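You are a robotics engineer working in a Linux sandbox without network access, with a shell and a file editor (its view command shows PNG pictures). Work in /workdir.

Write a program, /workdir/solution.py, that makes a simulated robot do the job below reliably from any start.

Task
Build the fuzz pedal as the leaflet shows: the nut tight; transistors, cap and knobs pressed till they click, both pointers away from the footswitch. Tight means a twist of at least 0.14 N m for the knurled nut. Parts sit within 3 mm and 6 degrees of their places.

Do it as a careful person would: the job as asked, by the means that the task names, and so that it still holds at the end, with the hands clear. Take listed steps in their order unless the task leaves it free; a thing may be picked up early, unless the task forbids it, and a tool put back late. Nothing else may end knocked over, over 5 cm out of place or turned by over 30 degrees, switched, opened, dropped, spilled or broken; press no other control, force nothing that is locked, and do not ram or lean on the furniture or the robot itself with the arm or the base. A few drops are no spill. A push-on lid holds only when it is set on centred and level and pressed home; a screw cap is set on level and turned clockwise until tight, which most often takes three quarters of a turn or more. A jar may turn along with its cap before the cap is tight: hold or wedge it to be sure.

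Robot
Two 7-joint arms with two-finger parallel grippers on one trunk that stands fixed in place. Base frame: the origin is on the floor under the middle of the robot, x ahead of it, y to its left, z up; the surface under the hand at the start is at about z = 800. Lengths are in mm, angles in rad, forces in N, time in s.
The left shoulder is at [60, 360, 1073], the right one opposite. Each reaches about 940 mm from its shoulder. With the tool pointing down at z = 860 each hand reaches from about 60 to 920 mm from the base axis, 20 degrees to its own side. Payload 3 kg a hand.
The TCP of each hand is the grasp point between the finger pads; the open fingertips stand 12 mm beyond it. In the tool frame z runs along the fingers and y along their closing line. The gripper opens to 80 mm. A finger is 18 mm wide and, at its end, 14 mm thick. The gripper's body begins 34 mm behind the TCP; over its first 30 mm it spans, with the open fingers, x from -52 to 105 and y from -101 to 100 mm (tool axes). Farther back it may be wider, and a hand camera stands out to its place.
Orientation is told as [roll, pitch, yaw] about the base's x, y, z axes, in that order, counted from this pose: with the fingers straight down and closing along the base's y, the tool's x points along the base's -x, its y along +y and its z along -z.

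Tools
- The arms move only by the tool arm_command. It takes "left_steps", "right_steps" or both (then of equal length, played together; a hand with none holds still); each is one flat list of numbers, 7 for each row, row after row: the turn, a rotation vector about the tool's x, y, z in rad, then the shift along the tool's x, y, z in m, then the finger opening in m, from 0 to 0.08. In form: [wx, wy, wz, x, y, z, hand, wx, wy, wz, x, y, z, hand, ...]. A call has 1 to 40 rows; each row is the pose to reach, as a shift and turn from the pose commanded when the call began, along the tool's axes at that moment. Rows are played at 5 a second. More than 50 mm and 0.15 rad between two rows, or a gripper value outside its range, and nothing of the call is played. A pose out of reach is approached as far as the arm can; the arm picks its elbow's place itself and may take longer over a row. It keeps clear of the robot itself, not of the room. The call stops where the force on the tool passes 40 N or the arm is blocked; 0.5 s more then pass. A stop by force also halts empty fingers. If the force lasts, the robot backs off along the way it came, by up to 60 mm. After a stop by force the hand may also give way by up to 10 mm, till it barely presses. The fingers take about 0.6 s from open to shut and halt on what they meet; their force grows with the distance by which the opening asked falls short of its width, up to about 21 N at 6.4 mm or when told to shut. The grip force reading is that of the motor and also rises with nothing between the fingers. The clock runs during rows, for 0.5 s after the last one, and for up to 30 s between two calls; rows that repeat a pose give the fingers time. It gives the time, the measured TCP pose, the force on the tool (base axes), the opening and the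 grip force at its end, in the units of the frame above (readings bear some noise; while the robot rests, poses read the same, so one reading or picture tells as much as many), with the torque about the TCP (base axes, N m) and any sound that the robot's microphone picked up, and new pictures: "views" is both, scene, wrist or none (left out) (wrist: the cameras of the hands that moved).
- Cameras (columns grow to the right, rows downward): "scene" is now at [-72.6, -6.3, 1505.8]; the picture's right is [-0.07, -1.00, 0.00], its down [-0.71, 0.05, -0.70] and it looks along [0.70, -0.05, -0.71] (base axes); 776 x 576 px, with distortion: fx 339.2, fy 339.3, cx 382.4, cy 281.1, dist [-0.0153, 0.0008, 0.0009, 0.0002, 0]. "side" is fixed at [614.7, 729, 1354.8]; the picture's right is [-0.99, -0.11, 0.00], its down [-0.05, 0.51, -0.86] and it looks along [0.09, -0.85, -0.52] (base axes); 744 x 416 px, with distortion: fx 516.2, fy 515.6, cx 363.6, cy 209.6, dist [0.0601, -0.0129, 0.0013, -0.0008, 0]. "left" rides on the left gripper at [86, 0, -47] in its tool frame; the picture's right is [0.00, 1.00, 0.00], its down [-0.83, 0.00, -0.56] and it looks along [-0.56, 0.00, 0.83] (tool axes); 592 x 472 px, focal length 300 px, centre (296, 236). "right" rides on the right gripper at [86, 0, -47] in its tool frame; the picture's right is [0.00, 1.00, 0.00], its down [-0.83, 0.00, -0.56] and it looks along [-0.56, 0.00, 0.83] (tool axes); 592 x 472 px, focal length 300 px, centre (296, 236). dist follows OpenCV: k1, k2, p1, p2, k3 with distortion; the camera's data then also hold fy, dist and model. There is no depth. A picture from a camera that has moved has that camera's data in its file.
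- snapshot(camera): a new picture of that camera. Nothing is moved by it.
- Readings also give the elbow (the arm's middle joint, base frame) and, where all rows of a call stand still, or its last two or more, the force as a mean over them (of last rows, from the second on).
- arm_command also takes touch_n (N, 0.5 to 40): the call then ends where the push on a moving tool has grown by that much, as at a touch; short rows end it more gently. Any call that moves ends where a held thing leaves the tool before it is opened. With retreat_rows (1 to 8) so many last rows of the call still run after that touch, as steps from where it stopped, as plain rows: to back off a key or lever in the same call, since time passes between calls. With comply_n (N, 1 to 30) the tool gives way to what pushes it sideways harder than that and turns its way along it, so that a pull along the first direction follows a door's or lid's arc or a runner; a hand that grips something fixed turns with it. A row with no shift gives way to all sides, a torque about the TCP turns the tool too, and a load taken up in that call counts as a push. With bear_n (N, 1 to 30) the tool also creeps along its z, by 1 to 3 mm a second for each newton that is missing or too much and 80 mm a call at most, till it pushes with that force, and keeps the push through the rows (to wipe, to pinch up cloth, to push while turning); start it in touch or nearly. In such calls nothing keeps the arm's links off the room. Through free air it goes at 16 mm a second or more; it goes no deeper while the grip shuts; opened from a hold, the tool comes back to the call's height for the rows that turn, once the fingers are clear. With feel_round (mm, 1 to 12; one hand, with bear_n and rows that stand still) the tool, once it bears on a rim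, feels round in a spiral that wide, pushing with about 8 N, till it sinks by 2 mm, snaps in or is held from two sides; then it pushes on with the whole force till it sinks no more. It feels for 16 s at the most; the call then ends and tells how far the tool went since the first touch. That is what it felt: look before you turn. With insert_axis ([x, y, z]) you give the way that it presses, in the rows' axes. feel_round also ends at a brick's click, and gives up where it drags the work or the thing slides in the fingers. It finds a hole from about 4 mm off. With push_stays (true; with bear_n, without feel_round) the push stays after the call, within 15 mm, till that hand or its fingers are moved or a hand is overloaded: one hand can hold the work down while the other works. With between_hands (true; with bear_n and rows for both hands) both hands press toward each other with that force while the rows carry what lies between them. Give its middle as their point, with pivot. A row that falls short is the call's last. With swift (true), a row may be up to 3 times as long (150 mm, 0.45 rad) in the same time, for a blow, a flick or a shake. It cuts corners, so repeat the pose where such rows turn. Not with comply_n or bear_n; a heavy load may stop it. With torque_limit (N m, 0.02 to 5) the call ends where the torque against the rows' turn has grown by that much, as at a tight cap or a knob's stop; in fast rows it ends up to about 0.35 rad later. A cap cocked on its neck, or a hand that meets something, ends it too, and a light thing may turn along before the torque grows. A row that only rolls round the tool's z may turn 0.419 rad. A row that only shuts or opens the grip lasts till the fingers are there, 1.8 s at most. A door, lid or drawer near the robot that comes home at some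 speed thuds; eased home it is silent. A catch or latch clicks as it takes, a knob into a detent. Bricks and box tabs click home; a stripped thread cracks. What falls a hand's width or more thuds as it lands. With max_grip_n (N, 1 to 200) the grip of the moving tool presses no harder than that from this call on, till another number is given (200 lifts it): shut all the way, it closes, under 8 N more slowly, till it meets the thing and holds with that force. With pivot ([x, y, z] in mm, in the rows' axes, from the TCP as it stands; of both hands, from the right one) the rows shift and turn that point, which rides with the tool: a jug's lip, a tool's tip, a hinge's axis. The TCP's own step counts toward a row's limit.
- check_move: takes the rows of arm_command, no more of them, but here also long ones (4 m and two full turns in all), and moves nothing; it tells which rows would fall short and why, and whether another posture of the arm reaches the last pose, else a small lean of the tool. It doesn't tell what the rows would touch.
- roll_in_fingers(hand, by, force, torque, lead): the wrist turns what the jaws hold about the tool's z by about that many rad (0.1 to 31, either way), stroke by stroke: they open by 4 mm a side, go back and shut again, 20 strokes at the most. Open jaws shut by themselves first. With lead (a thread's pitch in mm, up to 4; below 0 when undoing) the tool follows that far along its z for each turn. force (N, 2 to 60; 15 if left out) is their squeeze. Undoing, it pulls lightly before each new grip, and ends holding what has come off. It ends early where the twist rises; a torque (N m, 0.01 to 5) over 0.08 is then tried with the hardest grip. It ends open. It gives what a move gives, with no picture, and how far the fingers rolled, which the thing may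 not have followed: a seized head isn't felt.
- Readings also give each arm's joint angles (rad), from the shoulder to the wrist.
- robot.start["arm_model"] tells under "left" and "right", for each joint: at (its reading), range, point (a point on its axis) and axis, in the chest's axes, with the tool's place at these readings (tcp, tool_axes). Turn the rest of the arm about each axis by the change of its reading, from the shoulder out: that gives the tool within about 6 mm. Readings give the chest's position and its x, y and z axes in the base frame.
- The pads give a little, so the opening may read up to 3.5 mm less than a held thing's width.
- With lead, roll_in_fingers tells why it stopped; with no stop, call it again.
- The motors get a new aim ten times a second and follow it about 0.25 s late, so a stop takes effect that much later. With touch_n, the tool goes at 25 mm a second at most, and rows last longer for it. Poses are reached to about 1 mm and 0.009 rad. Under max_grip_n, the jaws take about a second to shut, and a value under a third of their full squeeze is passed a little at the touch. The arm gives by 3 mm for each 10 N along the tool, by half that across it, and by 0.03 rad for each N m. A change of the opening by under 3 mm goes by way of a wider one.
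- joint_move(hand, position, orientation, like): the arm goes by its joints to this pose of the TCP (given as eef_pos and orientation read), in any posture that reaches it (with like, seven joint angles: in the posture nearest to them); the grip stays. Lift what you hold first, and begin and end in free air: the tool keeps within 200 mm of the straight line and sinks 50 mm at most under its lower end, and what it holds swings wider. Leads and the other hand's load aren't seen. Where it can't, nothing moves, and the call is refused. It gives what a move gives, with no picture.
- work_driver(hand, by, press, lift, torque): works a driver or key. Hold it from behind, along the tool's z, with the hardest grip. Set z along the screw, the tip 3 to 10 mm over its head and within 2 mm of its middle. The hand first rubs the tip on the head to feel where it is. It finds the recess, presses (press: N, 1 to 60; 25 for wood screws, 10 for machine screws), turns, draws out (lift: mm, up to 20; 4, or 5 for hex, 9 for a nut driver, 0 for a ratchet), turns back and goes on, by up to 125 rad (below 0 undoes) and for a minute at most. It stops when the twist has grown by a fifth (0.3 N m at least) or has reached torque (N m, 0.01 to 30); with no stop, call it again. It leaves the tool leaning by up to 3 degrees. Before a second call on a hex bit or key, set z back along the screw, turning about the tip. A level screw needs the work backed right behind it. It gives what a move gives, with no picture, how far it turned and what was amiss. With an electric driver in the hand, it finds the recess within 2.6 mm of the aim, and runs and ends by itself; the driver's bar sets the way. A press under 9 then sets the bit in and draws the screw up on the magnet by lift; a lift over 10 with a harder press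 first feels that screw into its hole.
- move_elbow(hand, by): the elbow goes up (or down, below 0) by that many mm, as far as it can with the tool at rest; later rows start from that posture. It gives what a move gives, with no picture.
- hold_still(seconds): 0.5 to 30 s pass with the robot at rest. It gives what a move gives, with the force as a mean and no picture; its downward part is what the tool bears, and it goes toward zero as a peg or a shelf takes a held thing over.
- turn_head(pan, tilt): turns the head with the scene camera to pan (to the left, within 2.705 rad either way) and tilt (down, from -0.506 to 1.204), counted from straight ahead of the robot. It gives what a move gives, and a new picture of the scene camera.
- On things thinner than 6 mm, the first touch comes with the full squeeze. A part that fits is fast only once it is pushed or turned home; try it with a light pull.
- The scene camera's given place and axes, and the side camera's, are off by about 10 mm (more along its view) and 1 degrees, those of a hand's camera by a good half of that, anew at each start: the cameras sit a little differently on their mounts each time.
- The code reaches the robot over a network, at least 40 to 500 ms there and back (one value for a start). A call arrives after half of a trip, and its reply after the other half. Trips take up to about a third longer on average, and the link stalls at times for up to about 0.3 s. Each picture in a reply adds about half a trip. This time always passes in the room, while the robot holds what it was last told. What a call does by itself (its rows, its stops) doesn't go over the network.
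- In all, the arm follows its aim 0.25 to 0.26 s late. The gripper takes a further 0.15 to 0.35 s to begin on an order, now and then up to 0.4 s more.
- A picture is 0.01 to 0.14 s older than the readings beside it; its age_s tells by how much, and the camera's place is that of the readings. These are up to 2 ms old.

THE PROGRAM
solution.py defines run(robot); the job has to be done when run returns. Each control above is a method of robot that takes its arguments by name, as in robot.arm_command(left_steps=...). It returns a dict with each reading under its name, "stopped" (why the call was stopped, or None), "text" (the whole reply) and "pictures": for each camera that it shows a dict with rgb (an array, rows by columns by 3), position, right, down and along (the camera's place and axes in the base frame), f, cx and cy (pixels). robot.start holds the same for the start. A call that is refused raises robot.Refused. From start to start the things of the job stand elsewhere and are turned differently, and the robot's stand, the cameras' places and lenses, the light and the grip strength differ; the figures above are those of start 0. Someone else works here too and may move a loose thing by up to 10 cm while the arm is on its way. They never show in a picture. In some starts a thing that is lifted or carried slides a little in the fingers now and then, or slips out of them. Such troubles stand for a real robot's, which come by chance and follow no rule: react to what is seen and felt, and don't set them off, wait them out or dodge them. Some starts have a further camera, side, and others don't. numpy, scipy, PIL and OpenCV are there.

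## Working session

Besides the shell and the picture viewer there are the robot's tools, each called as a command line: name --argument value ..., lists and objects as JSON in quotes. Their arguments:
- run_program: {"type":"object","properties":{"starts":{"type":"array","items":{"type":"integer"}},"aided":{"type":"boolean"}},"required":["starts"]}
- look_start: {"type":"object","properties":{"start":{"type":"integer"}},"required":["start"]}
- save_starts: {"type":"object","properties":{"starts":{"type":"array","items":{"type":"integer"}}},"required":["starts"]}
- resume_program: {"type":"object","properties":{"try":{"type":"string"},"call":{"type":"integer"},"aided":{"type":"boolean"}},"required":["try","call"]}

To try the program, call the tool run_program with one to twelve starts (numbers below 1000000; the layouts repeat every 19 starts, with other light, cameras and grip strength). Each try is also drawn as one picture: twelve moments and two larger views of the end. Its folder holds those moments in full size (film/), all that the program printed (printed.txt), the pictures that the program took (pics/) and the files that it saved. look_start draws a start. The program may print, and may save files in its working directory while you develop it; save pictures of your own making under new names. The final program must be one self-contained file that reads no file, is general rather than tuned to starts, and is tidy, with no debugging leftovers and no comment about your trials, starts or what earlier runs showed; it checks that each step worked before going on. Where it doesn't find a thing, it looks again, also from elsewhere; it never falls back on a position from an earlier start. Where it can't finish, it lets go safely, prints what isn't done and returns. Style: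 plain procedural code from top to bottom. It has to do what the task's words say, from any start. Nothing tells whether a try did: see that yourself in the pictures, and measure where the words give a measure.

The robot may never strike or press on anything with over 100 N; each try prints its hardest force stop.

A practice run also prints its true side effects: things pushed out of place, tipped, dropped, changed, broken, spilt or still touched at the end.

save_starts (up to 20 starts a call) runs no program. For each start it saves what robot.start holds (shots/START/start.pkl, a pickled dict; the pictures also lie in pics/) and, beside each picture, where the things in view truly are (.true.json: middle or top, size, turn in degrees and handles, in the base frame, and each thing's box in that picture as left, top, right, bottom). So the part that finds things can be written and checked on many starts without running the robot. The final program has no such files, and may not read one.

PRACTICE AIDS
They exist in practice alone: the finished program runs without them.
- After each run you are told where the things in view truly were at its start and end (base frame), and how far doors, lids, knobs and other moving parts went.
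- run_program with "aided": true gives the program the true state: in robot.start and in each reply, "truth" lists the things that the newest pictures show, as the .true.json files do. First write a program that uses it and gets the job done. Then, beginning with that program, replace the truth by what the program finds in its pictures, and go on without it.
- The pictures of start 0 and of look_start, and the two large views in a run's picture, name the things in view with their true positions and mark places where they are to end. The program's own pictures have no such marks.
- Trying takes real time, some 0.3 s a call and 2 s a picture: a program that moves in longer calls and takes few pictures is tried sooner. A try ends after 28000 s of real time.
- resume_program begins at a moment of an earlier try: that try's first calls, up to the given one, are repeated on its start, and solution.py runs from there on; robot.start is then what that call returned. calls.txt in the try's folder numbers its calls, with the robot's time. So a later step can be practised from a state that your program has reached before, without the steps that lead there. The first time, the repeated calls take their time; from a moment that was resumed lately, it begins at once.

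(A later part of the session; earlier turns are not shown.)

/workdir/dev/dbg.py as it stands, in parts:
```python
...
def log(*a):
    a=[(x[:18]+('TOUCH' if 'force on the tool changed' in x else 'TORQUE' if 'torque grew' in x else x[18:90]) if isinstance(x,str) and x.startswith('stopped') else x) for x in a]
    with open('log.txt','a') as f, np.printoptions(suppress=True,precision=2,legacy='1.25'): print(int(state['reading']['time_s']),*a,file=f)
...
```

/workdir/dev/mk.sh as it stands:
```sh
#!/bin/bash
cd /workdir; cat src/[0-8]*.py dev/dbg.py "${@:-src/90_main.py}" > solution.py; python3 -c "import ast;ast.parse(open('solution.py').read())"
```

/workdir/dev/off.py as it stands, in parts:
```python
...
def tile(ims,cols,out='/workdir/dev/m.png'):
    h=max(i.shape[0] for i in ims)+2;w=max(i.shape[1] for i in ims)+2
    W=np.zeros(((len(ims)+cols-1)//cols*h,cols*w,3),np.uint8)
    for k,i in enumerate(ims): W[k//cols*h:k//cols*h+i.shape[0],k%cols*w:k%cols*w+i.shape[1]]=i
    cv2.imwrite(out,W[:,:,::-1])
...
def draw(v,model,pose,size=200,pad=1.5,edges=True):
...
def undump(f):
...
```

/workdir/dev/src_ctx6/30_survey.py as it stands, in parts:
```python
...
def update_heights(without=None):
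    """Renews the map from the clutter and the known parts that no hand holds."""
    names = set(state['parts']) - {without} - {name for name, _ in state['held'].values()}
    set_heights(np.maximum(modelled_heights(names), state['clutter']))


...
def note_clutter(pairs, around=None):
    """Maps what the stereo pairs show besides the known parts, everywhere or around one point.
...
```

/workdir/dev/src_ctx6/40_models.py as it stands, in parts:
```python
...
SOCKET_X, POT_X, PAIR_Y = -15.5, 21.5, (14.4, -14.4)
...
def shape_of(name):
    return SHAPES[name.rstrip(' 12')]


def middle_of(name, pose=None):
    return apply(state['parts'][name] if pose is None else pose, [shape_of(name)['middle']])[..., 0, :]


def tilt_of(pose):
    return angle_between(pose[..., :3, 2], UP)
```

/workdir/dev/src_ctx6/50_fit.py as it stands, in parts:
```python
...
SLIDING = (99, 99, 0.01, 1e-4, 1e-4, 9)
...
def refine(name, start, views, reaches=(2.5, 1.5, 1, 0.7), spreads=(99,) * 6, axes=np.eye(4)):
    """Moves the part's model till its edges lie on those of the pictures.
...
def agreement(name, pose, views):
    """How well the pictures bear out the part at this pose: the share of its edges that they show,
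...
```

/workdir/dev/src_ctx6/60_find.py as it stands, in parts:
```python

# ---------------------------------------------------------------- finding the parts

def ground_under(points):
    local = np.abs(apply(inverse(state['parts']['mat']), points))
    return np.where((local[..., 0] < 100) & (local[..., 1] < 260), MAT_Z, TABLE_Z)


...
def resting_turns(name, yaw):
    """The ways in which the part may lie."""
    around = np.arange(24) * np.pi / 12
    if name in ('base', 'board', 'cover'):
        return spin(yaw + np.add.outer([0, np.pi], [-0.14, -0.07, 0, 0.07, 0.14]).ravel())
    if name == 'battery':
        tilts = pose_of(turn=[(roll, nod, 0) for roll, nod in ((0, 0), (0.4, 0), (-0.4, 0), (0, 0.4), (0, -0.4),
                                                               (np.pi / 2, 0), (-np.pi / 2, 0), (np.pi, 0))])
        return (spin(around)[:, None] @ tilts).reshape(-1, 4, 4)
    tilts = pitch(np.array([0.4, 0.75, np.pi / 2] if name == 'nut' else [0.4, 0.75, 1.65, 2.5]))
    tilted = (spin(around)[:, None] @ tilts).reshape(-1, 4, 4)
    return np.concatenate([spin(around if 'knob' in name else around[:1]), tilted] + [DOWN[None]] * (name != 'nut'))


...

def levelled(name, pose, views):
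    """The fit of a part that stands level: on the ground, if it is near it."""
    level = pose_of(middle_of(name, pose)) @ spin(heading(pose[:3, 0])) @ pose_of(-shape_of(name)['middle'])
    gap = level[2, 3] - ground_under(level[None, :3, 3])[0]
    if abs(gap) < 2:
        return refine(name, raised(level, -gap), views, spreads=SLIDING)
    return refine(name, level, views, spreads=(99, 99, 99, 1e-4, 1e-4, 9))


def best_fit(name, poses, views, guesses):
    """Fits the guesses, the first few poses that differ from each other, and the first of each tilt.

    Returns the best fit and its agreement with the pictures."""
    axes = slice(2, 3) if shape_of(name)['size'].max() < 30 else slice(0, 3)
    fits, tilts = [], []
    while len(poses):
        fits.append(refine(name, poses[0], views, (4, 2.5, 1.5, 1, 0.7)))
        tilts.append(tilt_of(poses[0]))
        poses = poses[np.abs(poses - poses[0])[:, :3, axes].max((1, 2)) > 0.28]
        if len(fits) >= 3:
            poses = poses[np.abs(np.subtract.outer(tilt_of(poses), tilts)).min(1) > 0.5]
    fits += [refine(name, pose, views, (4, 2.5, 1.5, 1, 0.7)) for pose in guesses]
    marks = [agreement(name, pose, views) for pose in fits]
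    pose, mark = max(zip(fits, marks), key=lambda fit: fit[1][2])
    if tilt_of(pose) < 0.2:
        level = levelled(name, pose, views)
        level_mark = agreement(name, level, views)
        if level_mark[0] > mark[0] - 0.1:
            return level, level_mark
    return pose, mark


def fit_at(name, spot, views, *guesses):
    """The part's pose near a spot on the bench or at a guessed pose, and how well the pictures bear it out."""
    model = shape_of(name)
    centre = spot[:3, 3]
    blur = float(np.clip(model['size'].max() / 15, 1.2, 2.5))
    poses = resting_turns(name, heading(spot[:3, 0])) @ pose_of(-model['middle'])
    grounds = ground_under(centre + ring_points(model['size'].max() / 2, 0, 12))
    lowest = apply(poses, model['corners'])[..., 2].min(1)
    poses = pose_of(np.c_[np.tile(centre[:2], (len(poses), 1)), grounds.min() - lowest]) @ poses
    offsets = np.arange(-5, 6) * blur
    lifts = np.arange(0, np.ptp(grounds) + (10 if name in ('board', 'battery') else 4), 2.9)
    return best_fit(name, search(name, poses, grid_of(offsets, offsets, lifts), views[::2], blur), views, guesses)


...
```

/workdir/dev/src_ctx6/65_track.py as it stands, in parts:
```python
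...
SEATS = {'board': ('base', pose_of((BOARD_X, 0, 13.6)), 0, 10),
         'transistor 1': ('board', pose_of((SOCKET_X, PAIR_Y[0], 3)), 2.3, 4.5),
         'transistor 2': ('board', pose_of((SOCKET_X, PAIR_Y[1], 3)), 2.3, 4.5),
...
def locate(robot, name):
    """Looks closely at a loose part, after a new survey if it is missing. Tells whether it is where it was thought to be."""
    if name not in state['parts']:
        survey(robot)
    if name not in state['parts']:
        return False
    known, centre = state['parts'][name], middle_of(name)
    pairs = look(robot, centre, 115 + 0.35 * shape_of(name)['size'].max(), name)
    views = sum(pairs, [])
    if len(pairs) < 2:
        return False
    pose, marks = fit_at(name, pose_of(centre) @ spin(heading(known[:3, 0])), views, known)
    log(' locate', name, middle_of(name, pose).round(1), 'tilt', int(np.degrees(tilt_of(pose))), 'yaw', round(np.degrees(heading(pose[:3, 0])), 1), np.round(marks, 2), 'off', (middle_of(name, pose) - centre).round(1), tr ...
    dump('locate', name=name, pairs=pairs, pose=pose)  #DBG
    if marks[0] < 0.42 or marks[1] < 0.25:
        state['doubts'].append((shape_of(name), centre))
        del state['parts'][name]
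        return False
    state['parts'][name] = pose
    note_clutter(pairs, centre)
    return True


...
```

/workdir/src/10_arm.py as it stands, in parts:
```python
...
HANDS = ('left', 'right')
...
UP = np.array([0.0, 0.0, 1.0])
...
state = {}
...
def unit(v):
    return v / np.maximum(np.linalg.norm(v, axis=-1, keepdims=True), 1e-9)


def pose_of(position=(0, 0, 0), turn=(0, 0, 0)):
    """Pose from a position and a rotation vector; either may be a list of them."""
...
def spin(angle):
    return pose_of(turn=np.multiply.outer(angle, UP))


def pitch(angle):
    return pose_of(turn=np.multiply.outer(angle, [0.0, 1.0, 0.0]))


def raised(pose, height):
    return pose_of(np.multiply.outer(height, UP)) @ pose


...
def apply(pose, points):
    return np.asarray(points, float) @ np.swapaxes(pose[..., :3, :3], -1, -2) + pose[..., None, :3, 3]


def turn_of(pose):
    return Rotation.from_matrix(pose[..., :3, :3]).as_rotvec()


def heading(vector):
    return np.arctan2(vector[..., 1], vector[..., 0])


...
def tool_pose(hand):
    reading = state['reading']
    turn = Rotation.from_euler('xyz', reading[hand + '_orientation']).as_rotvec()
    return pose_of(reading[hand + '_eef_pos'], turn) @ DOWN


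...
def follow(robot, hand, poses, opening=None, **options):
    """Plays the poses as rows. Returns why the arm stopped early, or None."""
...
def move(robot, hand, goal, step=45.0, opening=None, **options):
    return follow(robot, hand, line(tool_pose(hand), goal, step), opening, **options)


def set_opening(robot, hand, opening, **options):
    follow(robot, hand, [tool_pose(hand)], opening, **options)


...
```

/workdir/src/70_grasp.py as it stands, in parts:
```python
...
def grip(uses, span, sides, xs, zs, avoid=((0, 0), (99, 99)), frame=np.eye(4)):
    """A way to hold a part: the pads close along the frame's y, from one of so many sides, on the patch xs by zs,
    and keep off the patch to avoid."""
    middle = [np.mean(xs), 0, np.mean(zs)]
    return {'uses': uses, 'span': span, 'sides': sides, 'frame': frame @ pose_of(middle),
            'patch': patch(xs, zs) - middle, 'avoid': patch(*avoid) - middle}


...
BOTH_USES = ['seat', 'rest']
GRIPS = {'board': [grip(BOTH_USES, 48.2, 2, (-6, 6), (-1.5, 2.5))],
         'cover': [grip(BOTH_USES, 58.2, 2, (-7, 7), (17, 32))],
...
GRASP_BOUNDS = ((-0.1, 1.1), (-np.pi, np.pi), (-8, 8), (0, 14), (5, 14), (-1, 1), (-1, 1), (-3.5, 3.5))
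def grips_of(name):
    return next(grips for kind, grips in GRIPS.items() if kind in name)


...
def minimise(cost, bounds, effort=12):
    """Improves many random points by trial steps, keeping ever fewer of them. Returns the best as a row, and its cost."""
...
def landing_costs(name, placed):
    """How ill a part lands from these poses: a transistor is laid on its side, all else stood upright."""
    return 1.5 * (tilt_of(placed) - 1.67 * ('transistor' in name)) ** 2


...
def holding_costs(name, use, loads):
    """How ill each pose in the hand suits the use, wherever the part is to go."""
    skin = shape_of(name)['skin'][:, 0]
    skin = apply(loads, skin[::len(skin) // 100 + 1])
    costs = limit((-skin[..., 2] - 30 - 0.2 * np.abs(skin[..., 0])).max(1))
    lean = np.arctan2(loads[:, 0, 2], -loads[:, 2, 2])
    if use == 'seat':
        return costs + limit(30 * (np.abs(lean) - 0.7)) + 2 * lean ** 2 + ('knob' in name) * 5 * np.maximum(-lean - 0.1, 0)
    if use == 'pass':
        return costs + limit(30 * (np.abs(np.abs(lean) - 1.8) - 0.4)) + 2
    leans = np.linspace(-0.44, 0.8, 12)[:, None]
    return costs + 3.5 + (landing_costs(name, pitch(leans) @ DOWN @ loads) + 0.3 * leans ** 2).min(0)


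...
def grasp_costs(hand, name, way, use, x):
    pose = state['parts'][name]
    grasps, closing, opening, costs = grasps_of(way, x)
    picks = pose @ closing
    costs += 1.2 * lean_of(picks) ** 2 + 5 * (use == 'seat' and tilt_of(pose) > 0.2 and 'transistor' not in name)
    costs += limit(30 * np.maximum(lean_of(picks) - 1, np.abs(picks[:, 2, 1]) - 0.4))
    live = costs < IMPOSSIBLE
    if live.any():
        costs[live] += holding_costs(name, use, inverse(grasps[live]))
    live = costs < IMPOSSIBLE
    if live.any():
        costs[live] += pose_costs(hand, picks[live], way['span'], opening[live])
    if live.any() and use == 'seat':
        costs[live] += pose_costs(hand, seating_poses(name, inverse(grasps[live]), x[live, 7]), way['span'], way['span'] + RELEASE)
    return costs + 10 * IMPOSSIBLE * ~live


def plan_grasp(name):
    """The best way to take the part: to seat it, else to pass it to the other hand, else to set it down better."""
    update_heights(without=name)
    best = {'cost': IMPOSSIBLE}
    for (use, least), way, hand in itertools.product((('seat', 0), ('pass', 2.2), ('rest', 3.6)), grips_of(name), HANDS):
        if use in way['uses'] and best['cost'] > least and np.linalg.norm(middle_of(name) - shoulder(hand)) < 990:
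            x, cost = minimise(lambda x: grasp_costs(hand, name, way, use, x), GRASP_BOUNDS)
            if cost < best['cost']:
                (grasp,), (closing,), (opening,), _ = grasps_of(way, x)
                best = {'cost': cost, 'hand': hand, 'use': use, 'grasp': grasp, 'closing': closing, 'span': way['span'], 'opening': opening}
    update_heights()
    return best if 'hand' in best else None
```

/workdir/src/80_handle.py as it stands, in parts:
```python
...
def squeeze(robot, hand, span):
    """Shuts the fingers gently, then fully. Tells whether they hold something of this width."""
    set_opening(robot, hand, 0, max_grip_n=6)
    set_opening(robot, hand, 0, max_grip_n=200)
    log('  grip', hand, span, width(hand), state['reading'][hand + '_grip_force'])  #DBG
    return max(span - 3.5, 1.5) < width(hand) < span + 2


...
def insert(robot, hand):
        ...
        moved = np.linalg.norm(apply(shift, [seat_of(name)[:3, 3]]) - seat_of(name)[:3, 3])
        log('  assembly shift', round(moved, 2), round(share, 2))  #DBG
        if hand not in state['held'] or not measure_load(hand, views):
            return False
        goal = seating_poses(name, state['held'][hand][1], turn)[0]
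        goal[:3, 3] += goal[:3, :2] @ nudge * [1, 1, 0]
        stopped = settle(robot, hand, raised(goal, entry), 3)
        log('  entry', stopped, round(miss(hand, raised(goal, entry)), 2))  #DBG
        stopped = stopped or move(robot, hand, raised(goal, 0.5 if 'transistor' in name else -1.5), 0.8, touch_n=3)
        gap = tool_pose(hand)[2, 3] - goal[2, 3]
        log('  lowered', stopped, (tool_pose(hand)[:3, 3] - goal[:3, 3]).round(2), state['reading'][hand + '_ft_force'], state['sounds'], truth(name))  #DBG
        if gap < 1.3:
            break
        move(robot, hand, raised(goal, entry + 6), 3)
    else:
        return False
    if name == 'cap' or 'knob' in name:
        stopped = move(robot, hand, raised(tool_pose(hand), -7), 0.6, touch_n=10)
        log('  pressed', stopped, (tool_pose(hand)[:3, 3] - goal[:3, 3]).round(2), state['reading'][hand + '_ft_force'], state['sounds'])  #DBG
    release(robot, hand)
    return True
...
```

View /workdir/dev/m.png

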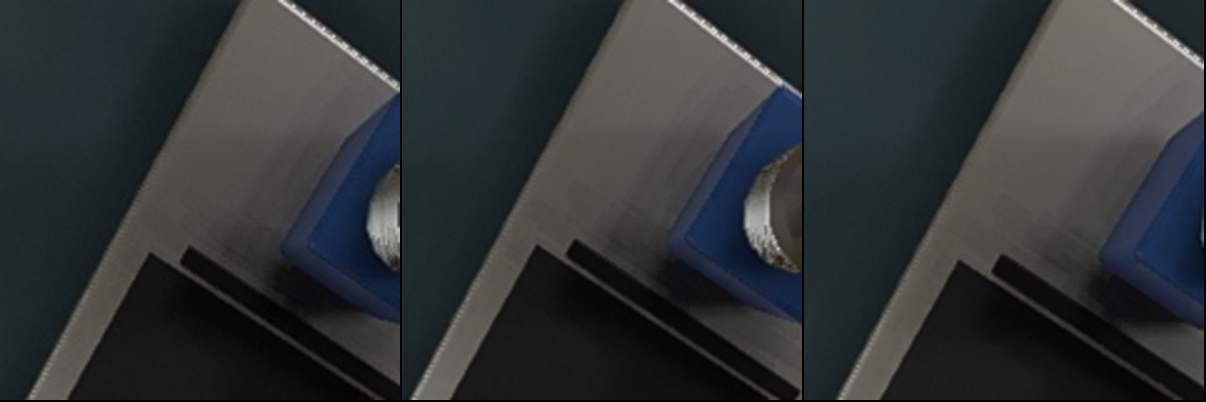

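```bash
cd /workdir
python3 - <<'E'
p='src/65_track.py'; s=open(p).read()
s=s.replace("3)), 2.3, 4.5)","3)), 4, 3.5)")
open(p,'w').write(s)
p='src/80_handle.py'; s=open(p).read()
s=s.replace('''    set_opening(robot, hand, 0, max_grip_n=200)
''','''    follow(robot, hand, [tool_pose(hand)] * 4, max_grip_n=200)
''')
s=s.replace('''        stopped = stopped or move(robot, hand, raised(goal, 0.5 if 'transistor' in name else -1.5), 0.8, touch_n=3)
''','''        step, force = (0.35, 2) if 'transistor' in name else (0.8, 3)
        stopped = stopped or move(robot, hand, raised(goal, -1.5), step, touch_n=force)
''')
s=s.replace("        if gap < 1.3:\n","        if gap < 1.5 + 1.5 * ('transistor' in name):\n")
open(p,'w').write(s)
p='src/60_find.py'; s=open(p).read()
a=s.index('def levelled'); b=s.index('def best_fit')
s=s[:a]+'''def rested(name, pose, tilt, views):
    """The fit of a part that stands level or lies at this tilt: on the ground, if it is near it."""
    model = shape_of(name)
    axis = np.cross(UP, pose[:3, 2])
    turn = pose_of(turn=unit(axis) * (tilt - tilt_of(pose))) @ pose_of(turn=turn_of(pose))
    pose = pose_of(middle_of(name, pose)) @ turn @ pose_of(-model['middle'])
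    gap = apply(pose, model['corners'])[:, 2].min() - ground_under(middle_of(name, pose)[None])[0]
    if abs(gap) < 2:
        return refine(name, raised(pose, -gap), views, spreads=SLIDING)
    return refine(name, pose, views, spreads=(99, 99, 99, 1e-4, 1e-4, 9))


'''+s[b:]
a=s.index('    if tilt_of(pose) < 0.2:'); b=s.index('def fit_at')
s=s[:a]+'''    for tilt in (0, LYING) if 'transistor' in name else (0,):
        if abs(tilt_of(pose) - tilt) < 0.2:
            resting = rested(name, pose, tilt, views)
            resting_mark = agreement(name, resting, views)
            if resting_mark[0] > mark[0] - 0.1:
                return resting, resting_mark
    return pose, mark


'''+s[b:]
s=s.replace("finding the parts\n\n","finding the parts\n\nLYING = 1.665\n\n\n")
open(p,'w').write(s)
E
sed -i "s/- 1.67 \* ('transistor' in name)/- LYING * ('transistor' in name)/" src/70_grasp.py
cat > dev/t_x.py <<'E'
exec(open('/workdir/dev/off.py').read())
ims=[]
for f in sorted(glob.glob('/workdir/runs/030_start0/d*locate_trans*'))[1:7]:
    d=undump(f); name=d['name']; known=state['parts'][name]; c=middle_of(name)
    pose,m=fit_at(name,pose_of(c),d['views'],known); print(f[-30:],middle_of(name,pose).round(1),middle_of(name,d['pose']).round(1),np.degrees(tilt_of(pose)).round(),np.round(m,2))
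    if m[0]>.4:
        ims+=[draw(v,shape_of(name),pose,150) for v in d['views']]
        state['parts'][name]=pose; note_clutter(d['pairs'],c); update_heights(without=name)
        print([round(minimise(lambda x:grasp_costs(h,name,grips_of(name)[1],'pass',x),GRASP_BOUNDS)[1],1) for h in HANDS for _ in range(3)])
tile(ims,8)
E
OMP_NUM_THREADS=1 python3 dev/t_x.py
```

```text
t0/d016_locate_transistor1.pkl [570.1 -87.6 817.4] [570.1 -87.8 816.6] 95.0 [  0.63   0.79 183.83]
[np.float64(2.3), np.float64(2.3), np.float64(2.3), np.float64(2.3), np.float64(2.3), np.float64(2.3)]
t0/d026_locate_transistor1.pkl [558.5 -89.5 816.4] [558.6 -89.5 816.4] 96.0 [  0.67   0.81 187.13]
[np.float64(2.3), np.float64(2.3), np.float64(2.3), np.float64(2.3), np.float64(2.4), np.float64(2.4)]
t0/d036_locate_transistor1.pkl [573.2 -86.7 817.4] [573.  -86.9 816.4] 95.0 [ 0.45  0.69 94.85]
[np.float64(2.3), np.float64(2.4), np.float64(2.3), np.float64(2.3), np.float64(2.4), np.float64(2.3)]
t0/d039_locate_transistor1.pkl [572.2 -87.  876.4] [572.4 -87.4 875.7] 95.0 [   0.24    0.   -140.29]
t0/d041_locate_transistor1.pkl [ 602.9 -170.5  817.4] [ 603.  -170.6  817.1] 95.0 [  0.69   0.84 208.71]
[np.float64(3.9), np.float64(3.9), np.float64(3.9), np.float64(3.9), np.float64(4.1), np.float64(4.2)]
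t0/d043_locate_transistor1.pkl [567.9 -85.7 817.4] [568.2 -85.6 816.7] 95.0 [  0.64   0.82 187.71]
[np.float64(2.3), np.float64(2.3), np.float64(2.3), np.float64(2.3), np.float64(2.3), np.float64(2.3)]
```

View /workdir/dev/m.png

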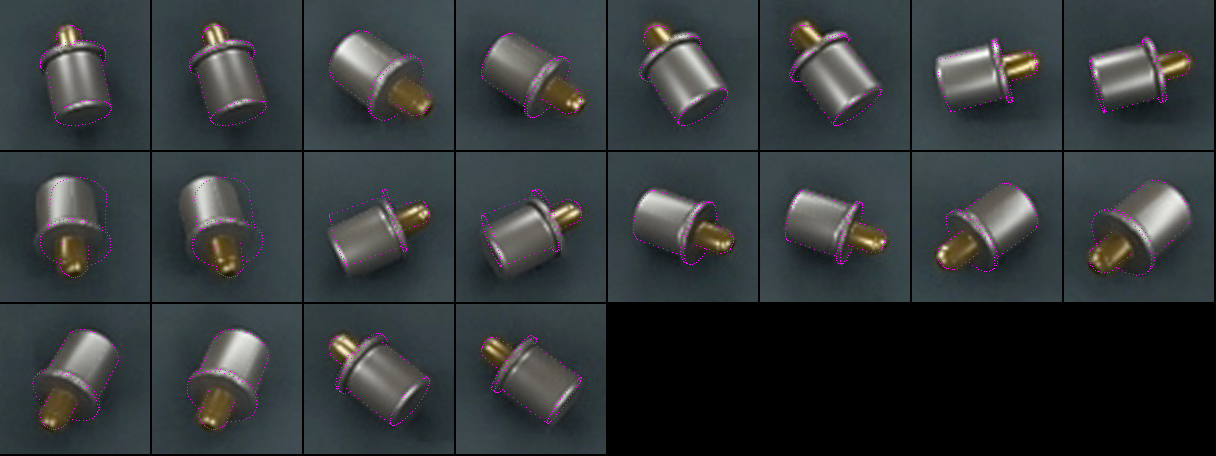

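```bash
cd /workdir; python3 - <<'E'
p='src/65_track.py'; s=open(p).read()
s=s.replace('''    pose, marks = fit_at(name, pose_of(centre) @ spin(heading(known[:3, 0])), views, known)
''','''    pose, marks = fit_at(name, pose_of(centre) @ spin(heading(known[:3, 0])), views, known)
    if np.linalg.norm(middle_of(name, pose) - centre) > 3:
        pose, marks = fit_at(name, pose_of(middle_of(name, pose)) @ spin(heading(pose[:3, 0])), views, pose)
''')
open(p,'w').write(s)
p='src/70_grasp.py'; s=open(p).read()
s=s.replace("return costs + 3.5 + (landing","return costs + 5 + (landing").replace("('rest', 3.6)","('rest', 5.1)")
s=s.replace("+ 5 * (use == 'seat' and tilt_of(pose) > 0.2","+ 6 * (use == 'seat' and tilt_of(pose) > 0.2")
open(p,'w').write(s)
E
cat > dev/L <<'E'
#!/bin/bash
# L run [grep -v pattern] : short log
d=$(ls -d /workdir/runs/*$1 | tail -1); grep -v "spot\|dump${2:+\\|$2}" $d/log.txt | sed 's/np.float64//g; s/  */ /g' | cut -c1-${W:-170}
E
chmod +x dev/L; dev/mk.sh
```

```text
(no output)
```

run_program --starts '[0]' --aided true

```text
start 0: the program ran to its end; ended at 515 s after 227 calls; force stops 0; side effects: none; picture: runs/032_start0/film.png
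truly, at the start (base frame, mm): fuzz circuit board middle [659.0, -100.0, 840.0], turned -90.0 degrees; nine volt battery middle [777.0, -156.0, 816.0], turned -79.0 degrees; pedal cover middle [615.0, 105.0, 829.0], turned -90.0 degrees; germanium transistor middle [556.0, -246.0, 820.0], turned 81.0 degrees; germanium transistor middle [509.0, 32.0, 808.0], turned 86.0 degrees; knurled nut middle [730.0, 124.0, 805.0], turned 60.0 degrees; footswitch cap middle [491.0, 107.0, 806.0], turned 45.0 degrees; pointer knob middle [729.0, 248.0, 808.0], turned -48.0 degrees; pointer knob middle [753.0, 76.0, 808.0], turned -98.0 degrees; jack plug middle [768.0, -260.0, 807.0], turned -90.0 degrees; jack plug middle [768.0, -300.0, 807.0], turned -90.0 degrees; fuzz pedal leaflet middle [615.0, -485.0, 933.0], turned -90.0 degrees; jack plug middle [776.0, -133.0, 807.0], turned -74.0 degrees; jack plug middle [765.0, -95.0, 807.0], turned -74.0 degrees; cell tester middle [800.0, -420.0, 814.0], turned -90.0 degrees; pedal base middle [615.0, 0.0, 846.0], turned -90.0 degrees
truly, at the end (base frame, mm): fuzz circuit board middle [656.0, -54.0, 837.0], turned -94.0 degrees; nine volt battery middle [777.0, -156.0, 816.0], turned -79.0 degrees; pedal cover middle [616.0, 100.0, 829.0], turned -90.0 degrees; germanium transistor middle [556.0, -239.0, 818.0], turned -18.0 degrees; germanium transistor middle [509.0, 32.0, 808.0], turned 86.0 degrees; knurled nut middle [730.0, 124.0, 805.0], turned 60.0 degrees; footswitch cap middle [491.0, 107.0, 806.0], turned 45.0 degrees; pointer knob middle [729.0, 248.0, 808.0], turned -48.0 degrees; pointer knob middle [753.0, 76.0, 808.0], turned -98.0 degrees; fuzz pedal leaflet middle [615.0, -485.0, 933.0], turned -90.0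 degrees
truly, parts that move: cable tester in socket turns from 0 (shut) to 30 (open) degrees: 0 at the start, 0 to 0 on the way, 0 at the end; cable tester out socket turns from 0 (shut) to 30 (open) degrees: 0 at the start, 0 to 0 on the way, 0 at the end; cable tester test button slides from 0 (shut) to 3 (open) mm: -0 at the start, -0 to -0 on the way, -0 at the end
Not done: the board could not be fitted. []
```

```bash
cd /workdir; dev/L 032_start0 'assembly shift' | head -60
```

```text
137 locate base [614.9 -0.3 846. ] tilt 0 yaw -0.0 [ 0.76 0.92 4394.81] off [-0.2 -0.2 0. ] TRUE [615.0, 0.0, 846.0] y-90 t0
150 locate board [ 659.4 -100.2 840.2] tilt 0 yaw -0.1 [ 0.78 0.8 2032.09] off [ 0. -0. -0.1] TRUE [659.0, -100.0, 840.0] y-90 t0
150 plan board ('right', 'seat', 0.0, 48.2, 62, 0)
166 over board [ 0.71 0.71 341.47] 0.36
172 down None 1.04
175 grip right 48.2 47.1 19.7
177 seating board [-3.43] 0.0
181 travel right stopped in row 6 (right hand): the held thing left the tool; the commanded pose is now the 0.3 [648. -0. 854.] [-0.09 0.89 0.79 1.59 -0.73 0.98 -2.19] [ 
191 locate board [ 659.9 -101.5 892.2] tilt 0 yaw 0.5 [ 0.25 0.05 -1067.82] off [ 0.7 -0.7 -3.9] TRUE [653.0, -43.0, 839.0] y-96 t19
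191 plan board None
300 locate board [653. -40.2 837.5] tilt 9 yaw -6.0 [ 0.49 0.72 1172.33] off [-0.9 -1.7 1.7] TRUE [653.0, -43.0, 839.0] y-96 t19
300 plan board None
317 locate board [652.9 -42.9 838.9] tilt 18 yaw -5.8 [ 0.78 0.79 1986.88] off [-0.1 -2.6 1.3] TRUE [653.0, -43.0, 839.0] y-96 t19
317 plan board None
339 locate board [653.1 -43.1 839.2] tilt 19 yaw -5.8 [ 0.76 0.72 1701.36] off [ 0.2 -0.3 0.3] TRUE [653.0, -43.0, 839.0] y-96 t19
339 plan board ('left', 'seat', 9.5, 48.2, 60, 17)
359 over board [ 0.77 0.79 485.2 ] 0.32
365 down None 1.17
372 grip left 48.2 0.0 16.5
396 locate board [656. -54.6 837.1] tilt 10 yaw -4.2 [ 0.78 0.77 1977.23] off [ 2.9 -11.5 -2.1] TRUE [656.0, -54.0, 837.0] y-94 t11
396 plan board ('left', 'seat', 2.2, 48.2, 57, 6)
420 over board [ 0.7 0.75 370.66] 0.88
424 down stopped in row 12 TOUCH 4.07
445 locate board [656. -54.4 836.8] tilt 10 yaw -4.2 [ 0.8 0.77 2026.71] off [ 0. 0.2 -0.3] TRUE [656.0, -54.0, 837.0] y-94 t11
445 plan board None
463 locate board [655.9 -54.4 836.8] tilt 10 yaw -4.2 [ 0.78 0.76 1965.52] off [-0.1 0. 0. ] TRUE [656.0, -54.0, 837.0] y-94 t11
463 plan board None
480 locate board [656.1 -54.5 836.9] tilt 10 yaw -4.2 [ 0.79 0.77 1993.47] off [ 0.2 -0.1 0.1] TRUE [656.0, -54.0, 837.0] y-94 t11
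480 plan board None
499 locate board [656.1 -54.4 836.6] tilt 10 yaw -4.2 [ 0.81 0.77 2059.93] off [-0. 0. -0.2] TRUE [656.0, -54.0, 837.0] y-94 t11
499 plan board None
```

```bash
cd /workdir; python3 - <<'E'
p='src/70_grasp.py'; s=open(p).read()
s=s.replace("""GRIPS = {'board': [grip(BOTH_USES, 48.2, 2, (-6, 6), (-1.5, 2.5))],""","""GRIPS = {'board': [grip(BOTH_USES, 48.2, 2, (-6, 6), (-1.5, 2.5)), grip(BOTH_USES, 34.9, 2, (POT_X - 3, POT_X + 3), (15, 36))],""")
open(p,'w').write(s)
p='src/60_find.py'; s=open(p).read()
a=s.index("    if name in ('base', 'board', 'cover'):"); b=s.index("    tilts = pitch(np.array([0.4, 0.75")
s=s[:a]+'''    if name in ('base', 'board', 'cover', 'battery'):
        yaws = around if name == 'battery' else yaw + np.add.outer([0, np.pi], [-0.14, -0.07, 0, 0.07, 0.14]).ravel()
        tilts = ((0, 0), (0.35, 0), (-0.35, 0), (0, 0.35), (0, -0.35), (np.pi / 2, 0), (-np.pi / 2, 0), (np.pi, 0))
        return (spin(yaws)[:, None] @ pose_of(turn=np.c_[tilts, [0] * 8][:1 if name == 'base' else 8])).reshape(-1, 4, 4)
'''+s[b:]
open(p,'w').write(s)
E
cat > dev/t_x.py <<'E'
exec(open('/workdir/dev/off.py').read())
for f in sorted(glob.glob('/workdir/runs/032_start0/d*locate_board*'))[2:7:2]:
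    d=undump(f); name=d['name']; known=state['parts'][name]; c=middle_of(name); t=time.time()
    pose,m=fit_at(name,pose_of(c),d['views']); print(f[-30:],middle_of(name,pose).round(1),middle_of(name,d['pose']).round(1),np.degrees(tilt_of(pose)).round(),np.round(m,2),time.time()-t)
    state['parts'][name]=pose; note_clutter(d['pairs'],c); p=plan_grasp(name); print(p and {k:v for k,v in p.items() if k not in('grasp','closing')})
E
OMP_NUM_THREADS=1 python3 dev/t_x.py; dev/mk.sh
```

```text
2_start0/d007_locate_board.pkl [652.8 -43.2 839. ] [653.  -40.2 837.5] 19.0 [8.00000e-01 7.50000e-01 1.99983e+03] 7.189729452133179
{'cost': np.float64(5.3651270523589165), 'hand': 'right', 'use': 'rest', 'span': 34.9, 'opening': np.float64(48.9)}
2_start0/d009_locate_board.pkl [653.1 -43.1 839.1] [653.1 -43.1 839.2] 20.0 [7.60000e-01 7.10000e-01 1.65348e+03] 6.896193027496338
{'cost': np.float64(5.3681906466774825), 'hand': 'right', 'use': 'rest', 'span': 34.9, 'opening': np.float64(48.9)}
2_start0/d013_locate_board.pkl [656.  -54.5 836.8] [656.  -54.4 836.8] 11.0 [8.00000e-01 7.50000e-01 1.97533e+03] 5.838440179824829
{'cost': np.float64(0.27036421638628494), 'hand': 'right', 'use': 'seat', 'span': 34.9, 'opening': np.float64(48.9)}
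```

run_program --starts '[0,11]' --aided true

```text
start 0: the program ran to its end; ended at 860 s after 418 calls; force stops 0; side effects: none; picture: runs/033_start0/film.png
truly, at the start (base frame, mm): fuzz circuit board middle [659.0, -100.0, 840.0], turned -90.0 degrees; nine volt battery middle [777.0, -156.0, 816.0], turned -79.0 degrees; pedal cover middle [615.0, 105.0, 829.0], turned -90.0 degrees; germanium transistor middle [556.0, -246.0, 820.0], turned 81.0 degrees; germanium transistor middle [509.0, 32.0, 808.0], turned 86.0 degrees; knurled nut middle [730.0, 124.0, 805.0], turned 60.0 degrees; footswitch cap middle [491.0, 107.0, 806.0], turned 45.0 degrees; pointer knob middle [729.0, 248.0, 808.0], turned -48.0 degrees; pointer knob middle [753.0, 76.0, 808.0], turned -98.0 degrees; jack plug middle [768.0, -260.0, 807.0], turned -90.0 degrees; jack plug middle [768.0, -300.0, 807.0], turned -90.0 degrees; fuzz pedal leaflet middle [615.0, -485.0, 933.0], turned -90.0 degrees; jack plug middle [776.0, -133.0, 807.0], turned -74.0 degrees; jack plug middle [765.0, -95.0, 807.0], turned -74.0 degrees; cell tester middle [800.0, -420.0, 814.0], turned -90.0 degrees; pedal base middle [615.0, 0.0, 846.0], turned -90.0 degrees
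truly, at the end (base frame, mm): fuzz circuit board middle [646.0, 2.0, 846.0], turned -89.0 degrees; nine volt battery middle [621.0, -142.0, 824.0], turned 98.0 degrees; pedal cover middle [615.0, 105.0, 829.0], turned -90.0 degrees; germanium transistor middle [631.0, 16.0, 837.0], turned 157.0 degrees; germanium transistor middle [631.0, -12.0, 837.0], turned 125.0 degrees; knurled nut middle [730.0, 124.0, 805.0], turned 60.0 degrees; footswitch cap middle [491.0, 107.0, 806.0], turned 45.0 degrees; pointer knob middle [729.0, 248.0, 808.0], turned -48.0 degrees; pointer knob middle [753.0, 76.0, 808.0], turned -98.0 degrees; fuzz pedal leaflet middle [615.0, -485.0, 933.0], turned -90.0 degrees
truly, parts that move: cable tester out socket turns from 0 (shut) to 30 (open) degrees: 0 at the start, 0 to 0 on the way, 0 at the end; cable tester test button slides from 0 (shut) to 3 (open) mm: -0 at the start, -0 to -0 on the way, -0 at the end; cable tester in socket turns from 0 (shut) to 30 (open) degrees: 0 at the start, 0 to 0 on the way, 0 at the end
Not done: the battery could not be fitted. ['snap, snap']

start 11: the program ran to its end; ended at 1761 s after 890 calls; force stops 3, the hardest at 56 N; side effects: none; picture: runs/033_start11/film.png
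truly, at the start (base frame, mm): fuzz circuit board middle [659.0, -150.0, 840.0], turned -90.0 degrees; nine volt battery middle [588.0, -279.0, 820.0], turned 163.0 degrees; pedal cover middle [574.0, 53.0, 829.0], turned 110.0 degrees; germanium transistor middle [495.0, -92.0, 808.0], turned 33.0 degrees; germanium transistor middle [759.0, 21.0, 808.0], turned 75.0 degrees; knurled nut middle [579.0, -136.0, 817.0], turned 166.0 degrees; footswitch cap middle [749.0, -130.0, 806.0], turned 164.0 degrees; pointer knob middle [502.0, 183.0, 813.0], turned 162.0 degrees; pointer knob middle [728.0, 198.0, 808.0], turned 63.0 degrees; jack plug middle [768.0, -215.0, 807.0], turned -90.0 degrees; jack plug middle [768.0, -175.0, 807.0], turned -90.0 degrees; pedal base middle [615.0, -50.0, 846.0], turned -90.0 degrees; jack plug middle [768.0, -310.0, 807.0], turned -90.0 degrees; pedal work board middle [615.0, -50.0, 810.0], turned -90.0 degrees; cable tester in socket middle [822.0, -80.0, 841.0], turned to 0.0 degrees (shut 0.0, open 30.0); jack plug middle [768.0, -350.0, 807.0], turned -90.0 degrees
truly, at the end (base frame, mm): fuzz circuit board middle [646.0, -48.0, 846.0], turned -86.0 degrees; nine volt battery middle [586.0, -49.0, 828.0], turned -89.0 degrees; pedal cover middle [613.0, -48.0, 837.0], turned -88.0 degrees; germanium transistor middle [630.0, -35.0, 837.0], turned 73.0 degrees; knurled nut middle [554.0, -51.0, 859.0], turned -5.0 degrees; footswitch cap middle [554.0, -51.0, 878.0], turned 133.0 degrees; pointer knob middle [666.0, -32.0, 864.0], turned -86.0 degrees; pointer knob middle [668.0, -61.0, 864.0], turned -85.0 degrees; fuzz pedal leaflet middle [614.0, -540.0, 933.0], turned -90.0 degrees
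truly, parts that move: cable tester in socket turns from 0 (shut) to 30 (open) degrees: 0 at the start, 0 to 0 on the way, 0 at the end; cable tester out socket turns from 0 (shut) to 30 (open) degrees: 0 at the start, 0 to 0 on the way, 0 at the end; cable tester test button slides from 0 (shut) to 3 (open) mm: -0 at the start, -0 to -0 on the way, -0 at the end; soldering station heat knob turns from 0 (shut) to 120 (open) degrees: 0 at the start, 0 to 0 on the way, 0 at the end; cell tester test button slides from 0 (shut) to 3 (open) mm: -0 at the start, -0 to -0 on the way, -0 at the end
The pedal is built. ['snap, snap', 'snap', 'snap', 'snap']
```

```bash
cd /workdir; ls; ls dev src; wc -l src/*.py; cat dev/L; cat dev/mk.sh; cat dev/dbg.py
```

```text
dev
pics
runs
shots
solution.py
src
start0
dev:
L
all.png
ba.py
cache
dbg.py
lib0.py
list.py
m.png
m1.png
m2.png
main_data.py
main_x.py
meas.py
mk.sh
mont.py
o1.txt
o2.txt
off.py
src_ctx5
src_ctx6
t_arm.py
t_cal.py
t_cl.py
t_close.py
t_col.py
t_dep.py
t_dims.py
t_far.py
t_find.py
t_fit.py
t_hard.py
t_ik.py
t_ik2.py
t_leaf.py
t_map.py
t_map2.py
t_plan.py
t_prof.py
t_show.py
t_spot.py
t_v.py
t_why.py
t_why2.py
t_x.py
v.py

src:
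10_arm.py
20_space.py
30_survey.py
40_models.py
50_fit.py
60_find.py
65_track.py
70_grasp.py
80_handle.py
90_main.py
  224 src/10_arm.py
  173 src/20_space.py
  160 src/30_survey.py
   96 src/40_models.py
  144 src/50_fit.py
  184 src/60_find.py
  120 src/65_track.py
  151 src/70_grasp.py
  226 src/80_handle.py
   49 src/90_main.py
 1527 total
#!/bin/bash
# L run [grep -v pattern] : short log
d=$(ls -d /workdir/runs/*$1 | tail -1); grep -v "spot\|dump${2:+\\|$2}" $d/log.txt | sed 's/np.float64//g; s/  */ /g' | cut -c1-${W:-170}
#!/bin/bash
cd /workdir; cat src/[0-8]*.py dev/dbg.py "${@:-src/90_main.py}" > solution.py; python3 -c "import ast;ast.parse(open('solution.py').read())"


import pickle, time, os
KIND={'pedal base':'base','fuzz circuit board':'board','pedal cover':'cover','nine volt battery':'battery','germanium transistor':'transistor','knurled nut':'nut','footswitch cap':'cap','pointer knob':'knob'}
_T0=time.time(); _N=[0]
def log(*a):
    a=[(x[:18]+('TOUCH' if 'force on the tool changed' in x else 'TORQUE' if 'torque grew' in x else x[18:90]) if isinstance(x,str) and x.startswith('stopped') else x) for x in a]
    with open('log.txt','a') as f, np.printoptions(suppress=True,precision=2,legacy='1.25'): print(int(state['reading']['time_s']),*a,file=f)
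def dump(kind,**k):
    _N[0]+=1
    def slim(x):
        if isinstance(x,list): return [slim(y) for y in x]
        if isinstance(x,dict) and 'rgb' in x: return {**{a:b for a,b in x.items() if a not in('rgb','layer','features')},'jpg':cv2.imencode('.jpg',x['rgb'][:,:,::-1],[1,97])[1]}
        return x
    st={a:b for a,b in state.items() if a not in('heights','random','reading','clutter','doubts','solid')}
    st['clutter']=np.uint16(state['clutter'][::2,::2]*10); st['reading']={a:b for a,b in state['reading'].items() if a!='pictures'}
    import gzip
    with gzip.open(f"d{_N[0]:03d}_{kind}_{k.get('name','').replace(' ','')}.pkl",'wb',1) as f: pickle.dump({'state':st,**{a:slim(b) for a,b in k.items()}},f)
    log('   dump',_N[0],kind,'real',int(time.time()-_T0))
def truth(name):
    t=state['reading'].get('truth')
    if not t: return ''
    t=[x for x in (t['things'] if isinstance(t,dict) else t) if KIND.get(x['name'],'#') in name]
    if not t: return 'TRUE unseen'
    c=middle_of(name) if name in state['parts'] else np.zeros(3); x=min(t,key=lambda x:np.linalg.norm(c-x['centre']))
    return f"TRUE {x['centre']} y{x['yaw']:.0f} t{x['tilt']}"
def restore(robot,f):
    import gzip
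    d=pickle.load(gzip.open(f,'rb')); state.clear(); state.update(d['state']); state['clutter']=np.kron(state['clutter']/10,np.ones((2,2))).astype(np.float32)
    state['doubts']=[]; state['random']=np.random.default_rng(0); take_reading(robot.start); update_heights(); return d
```

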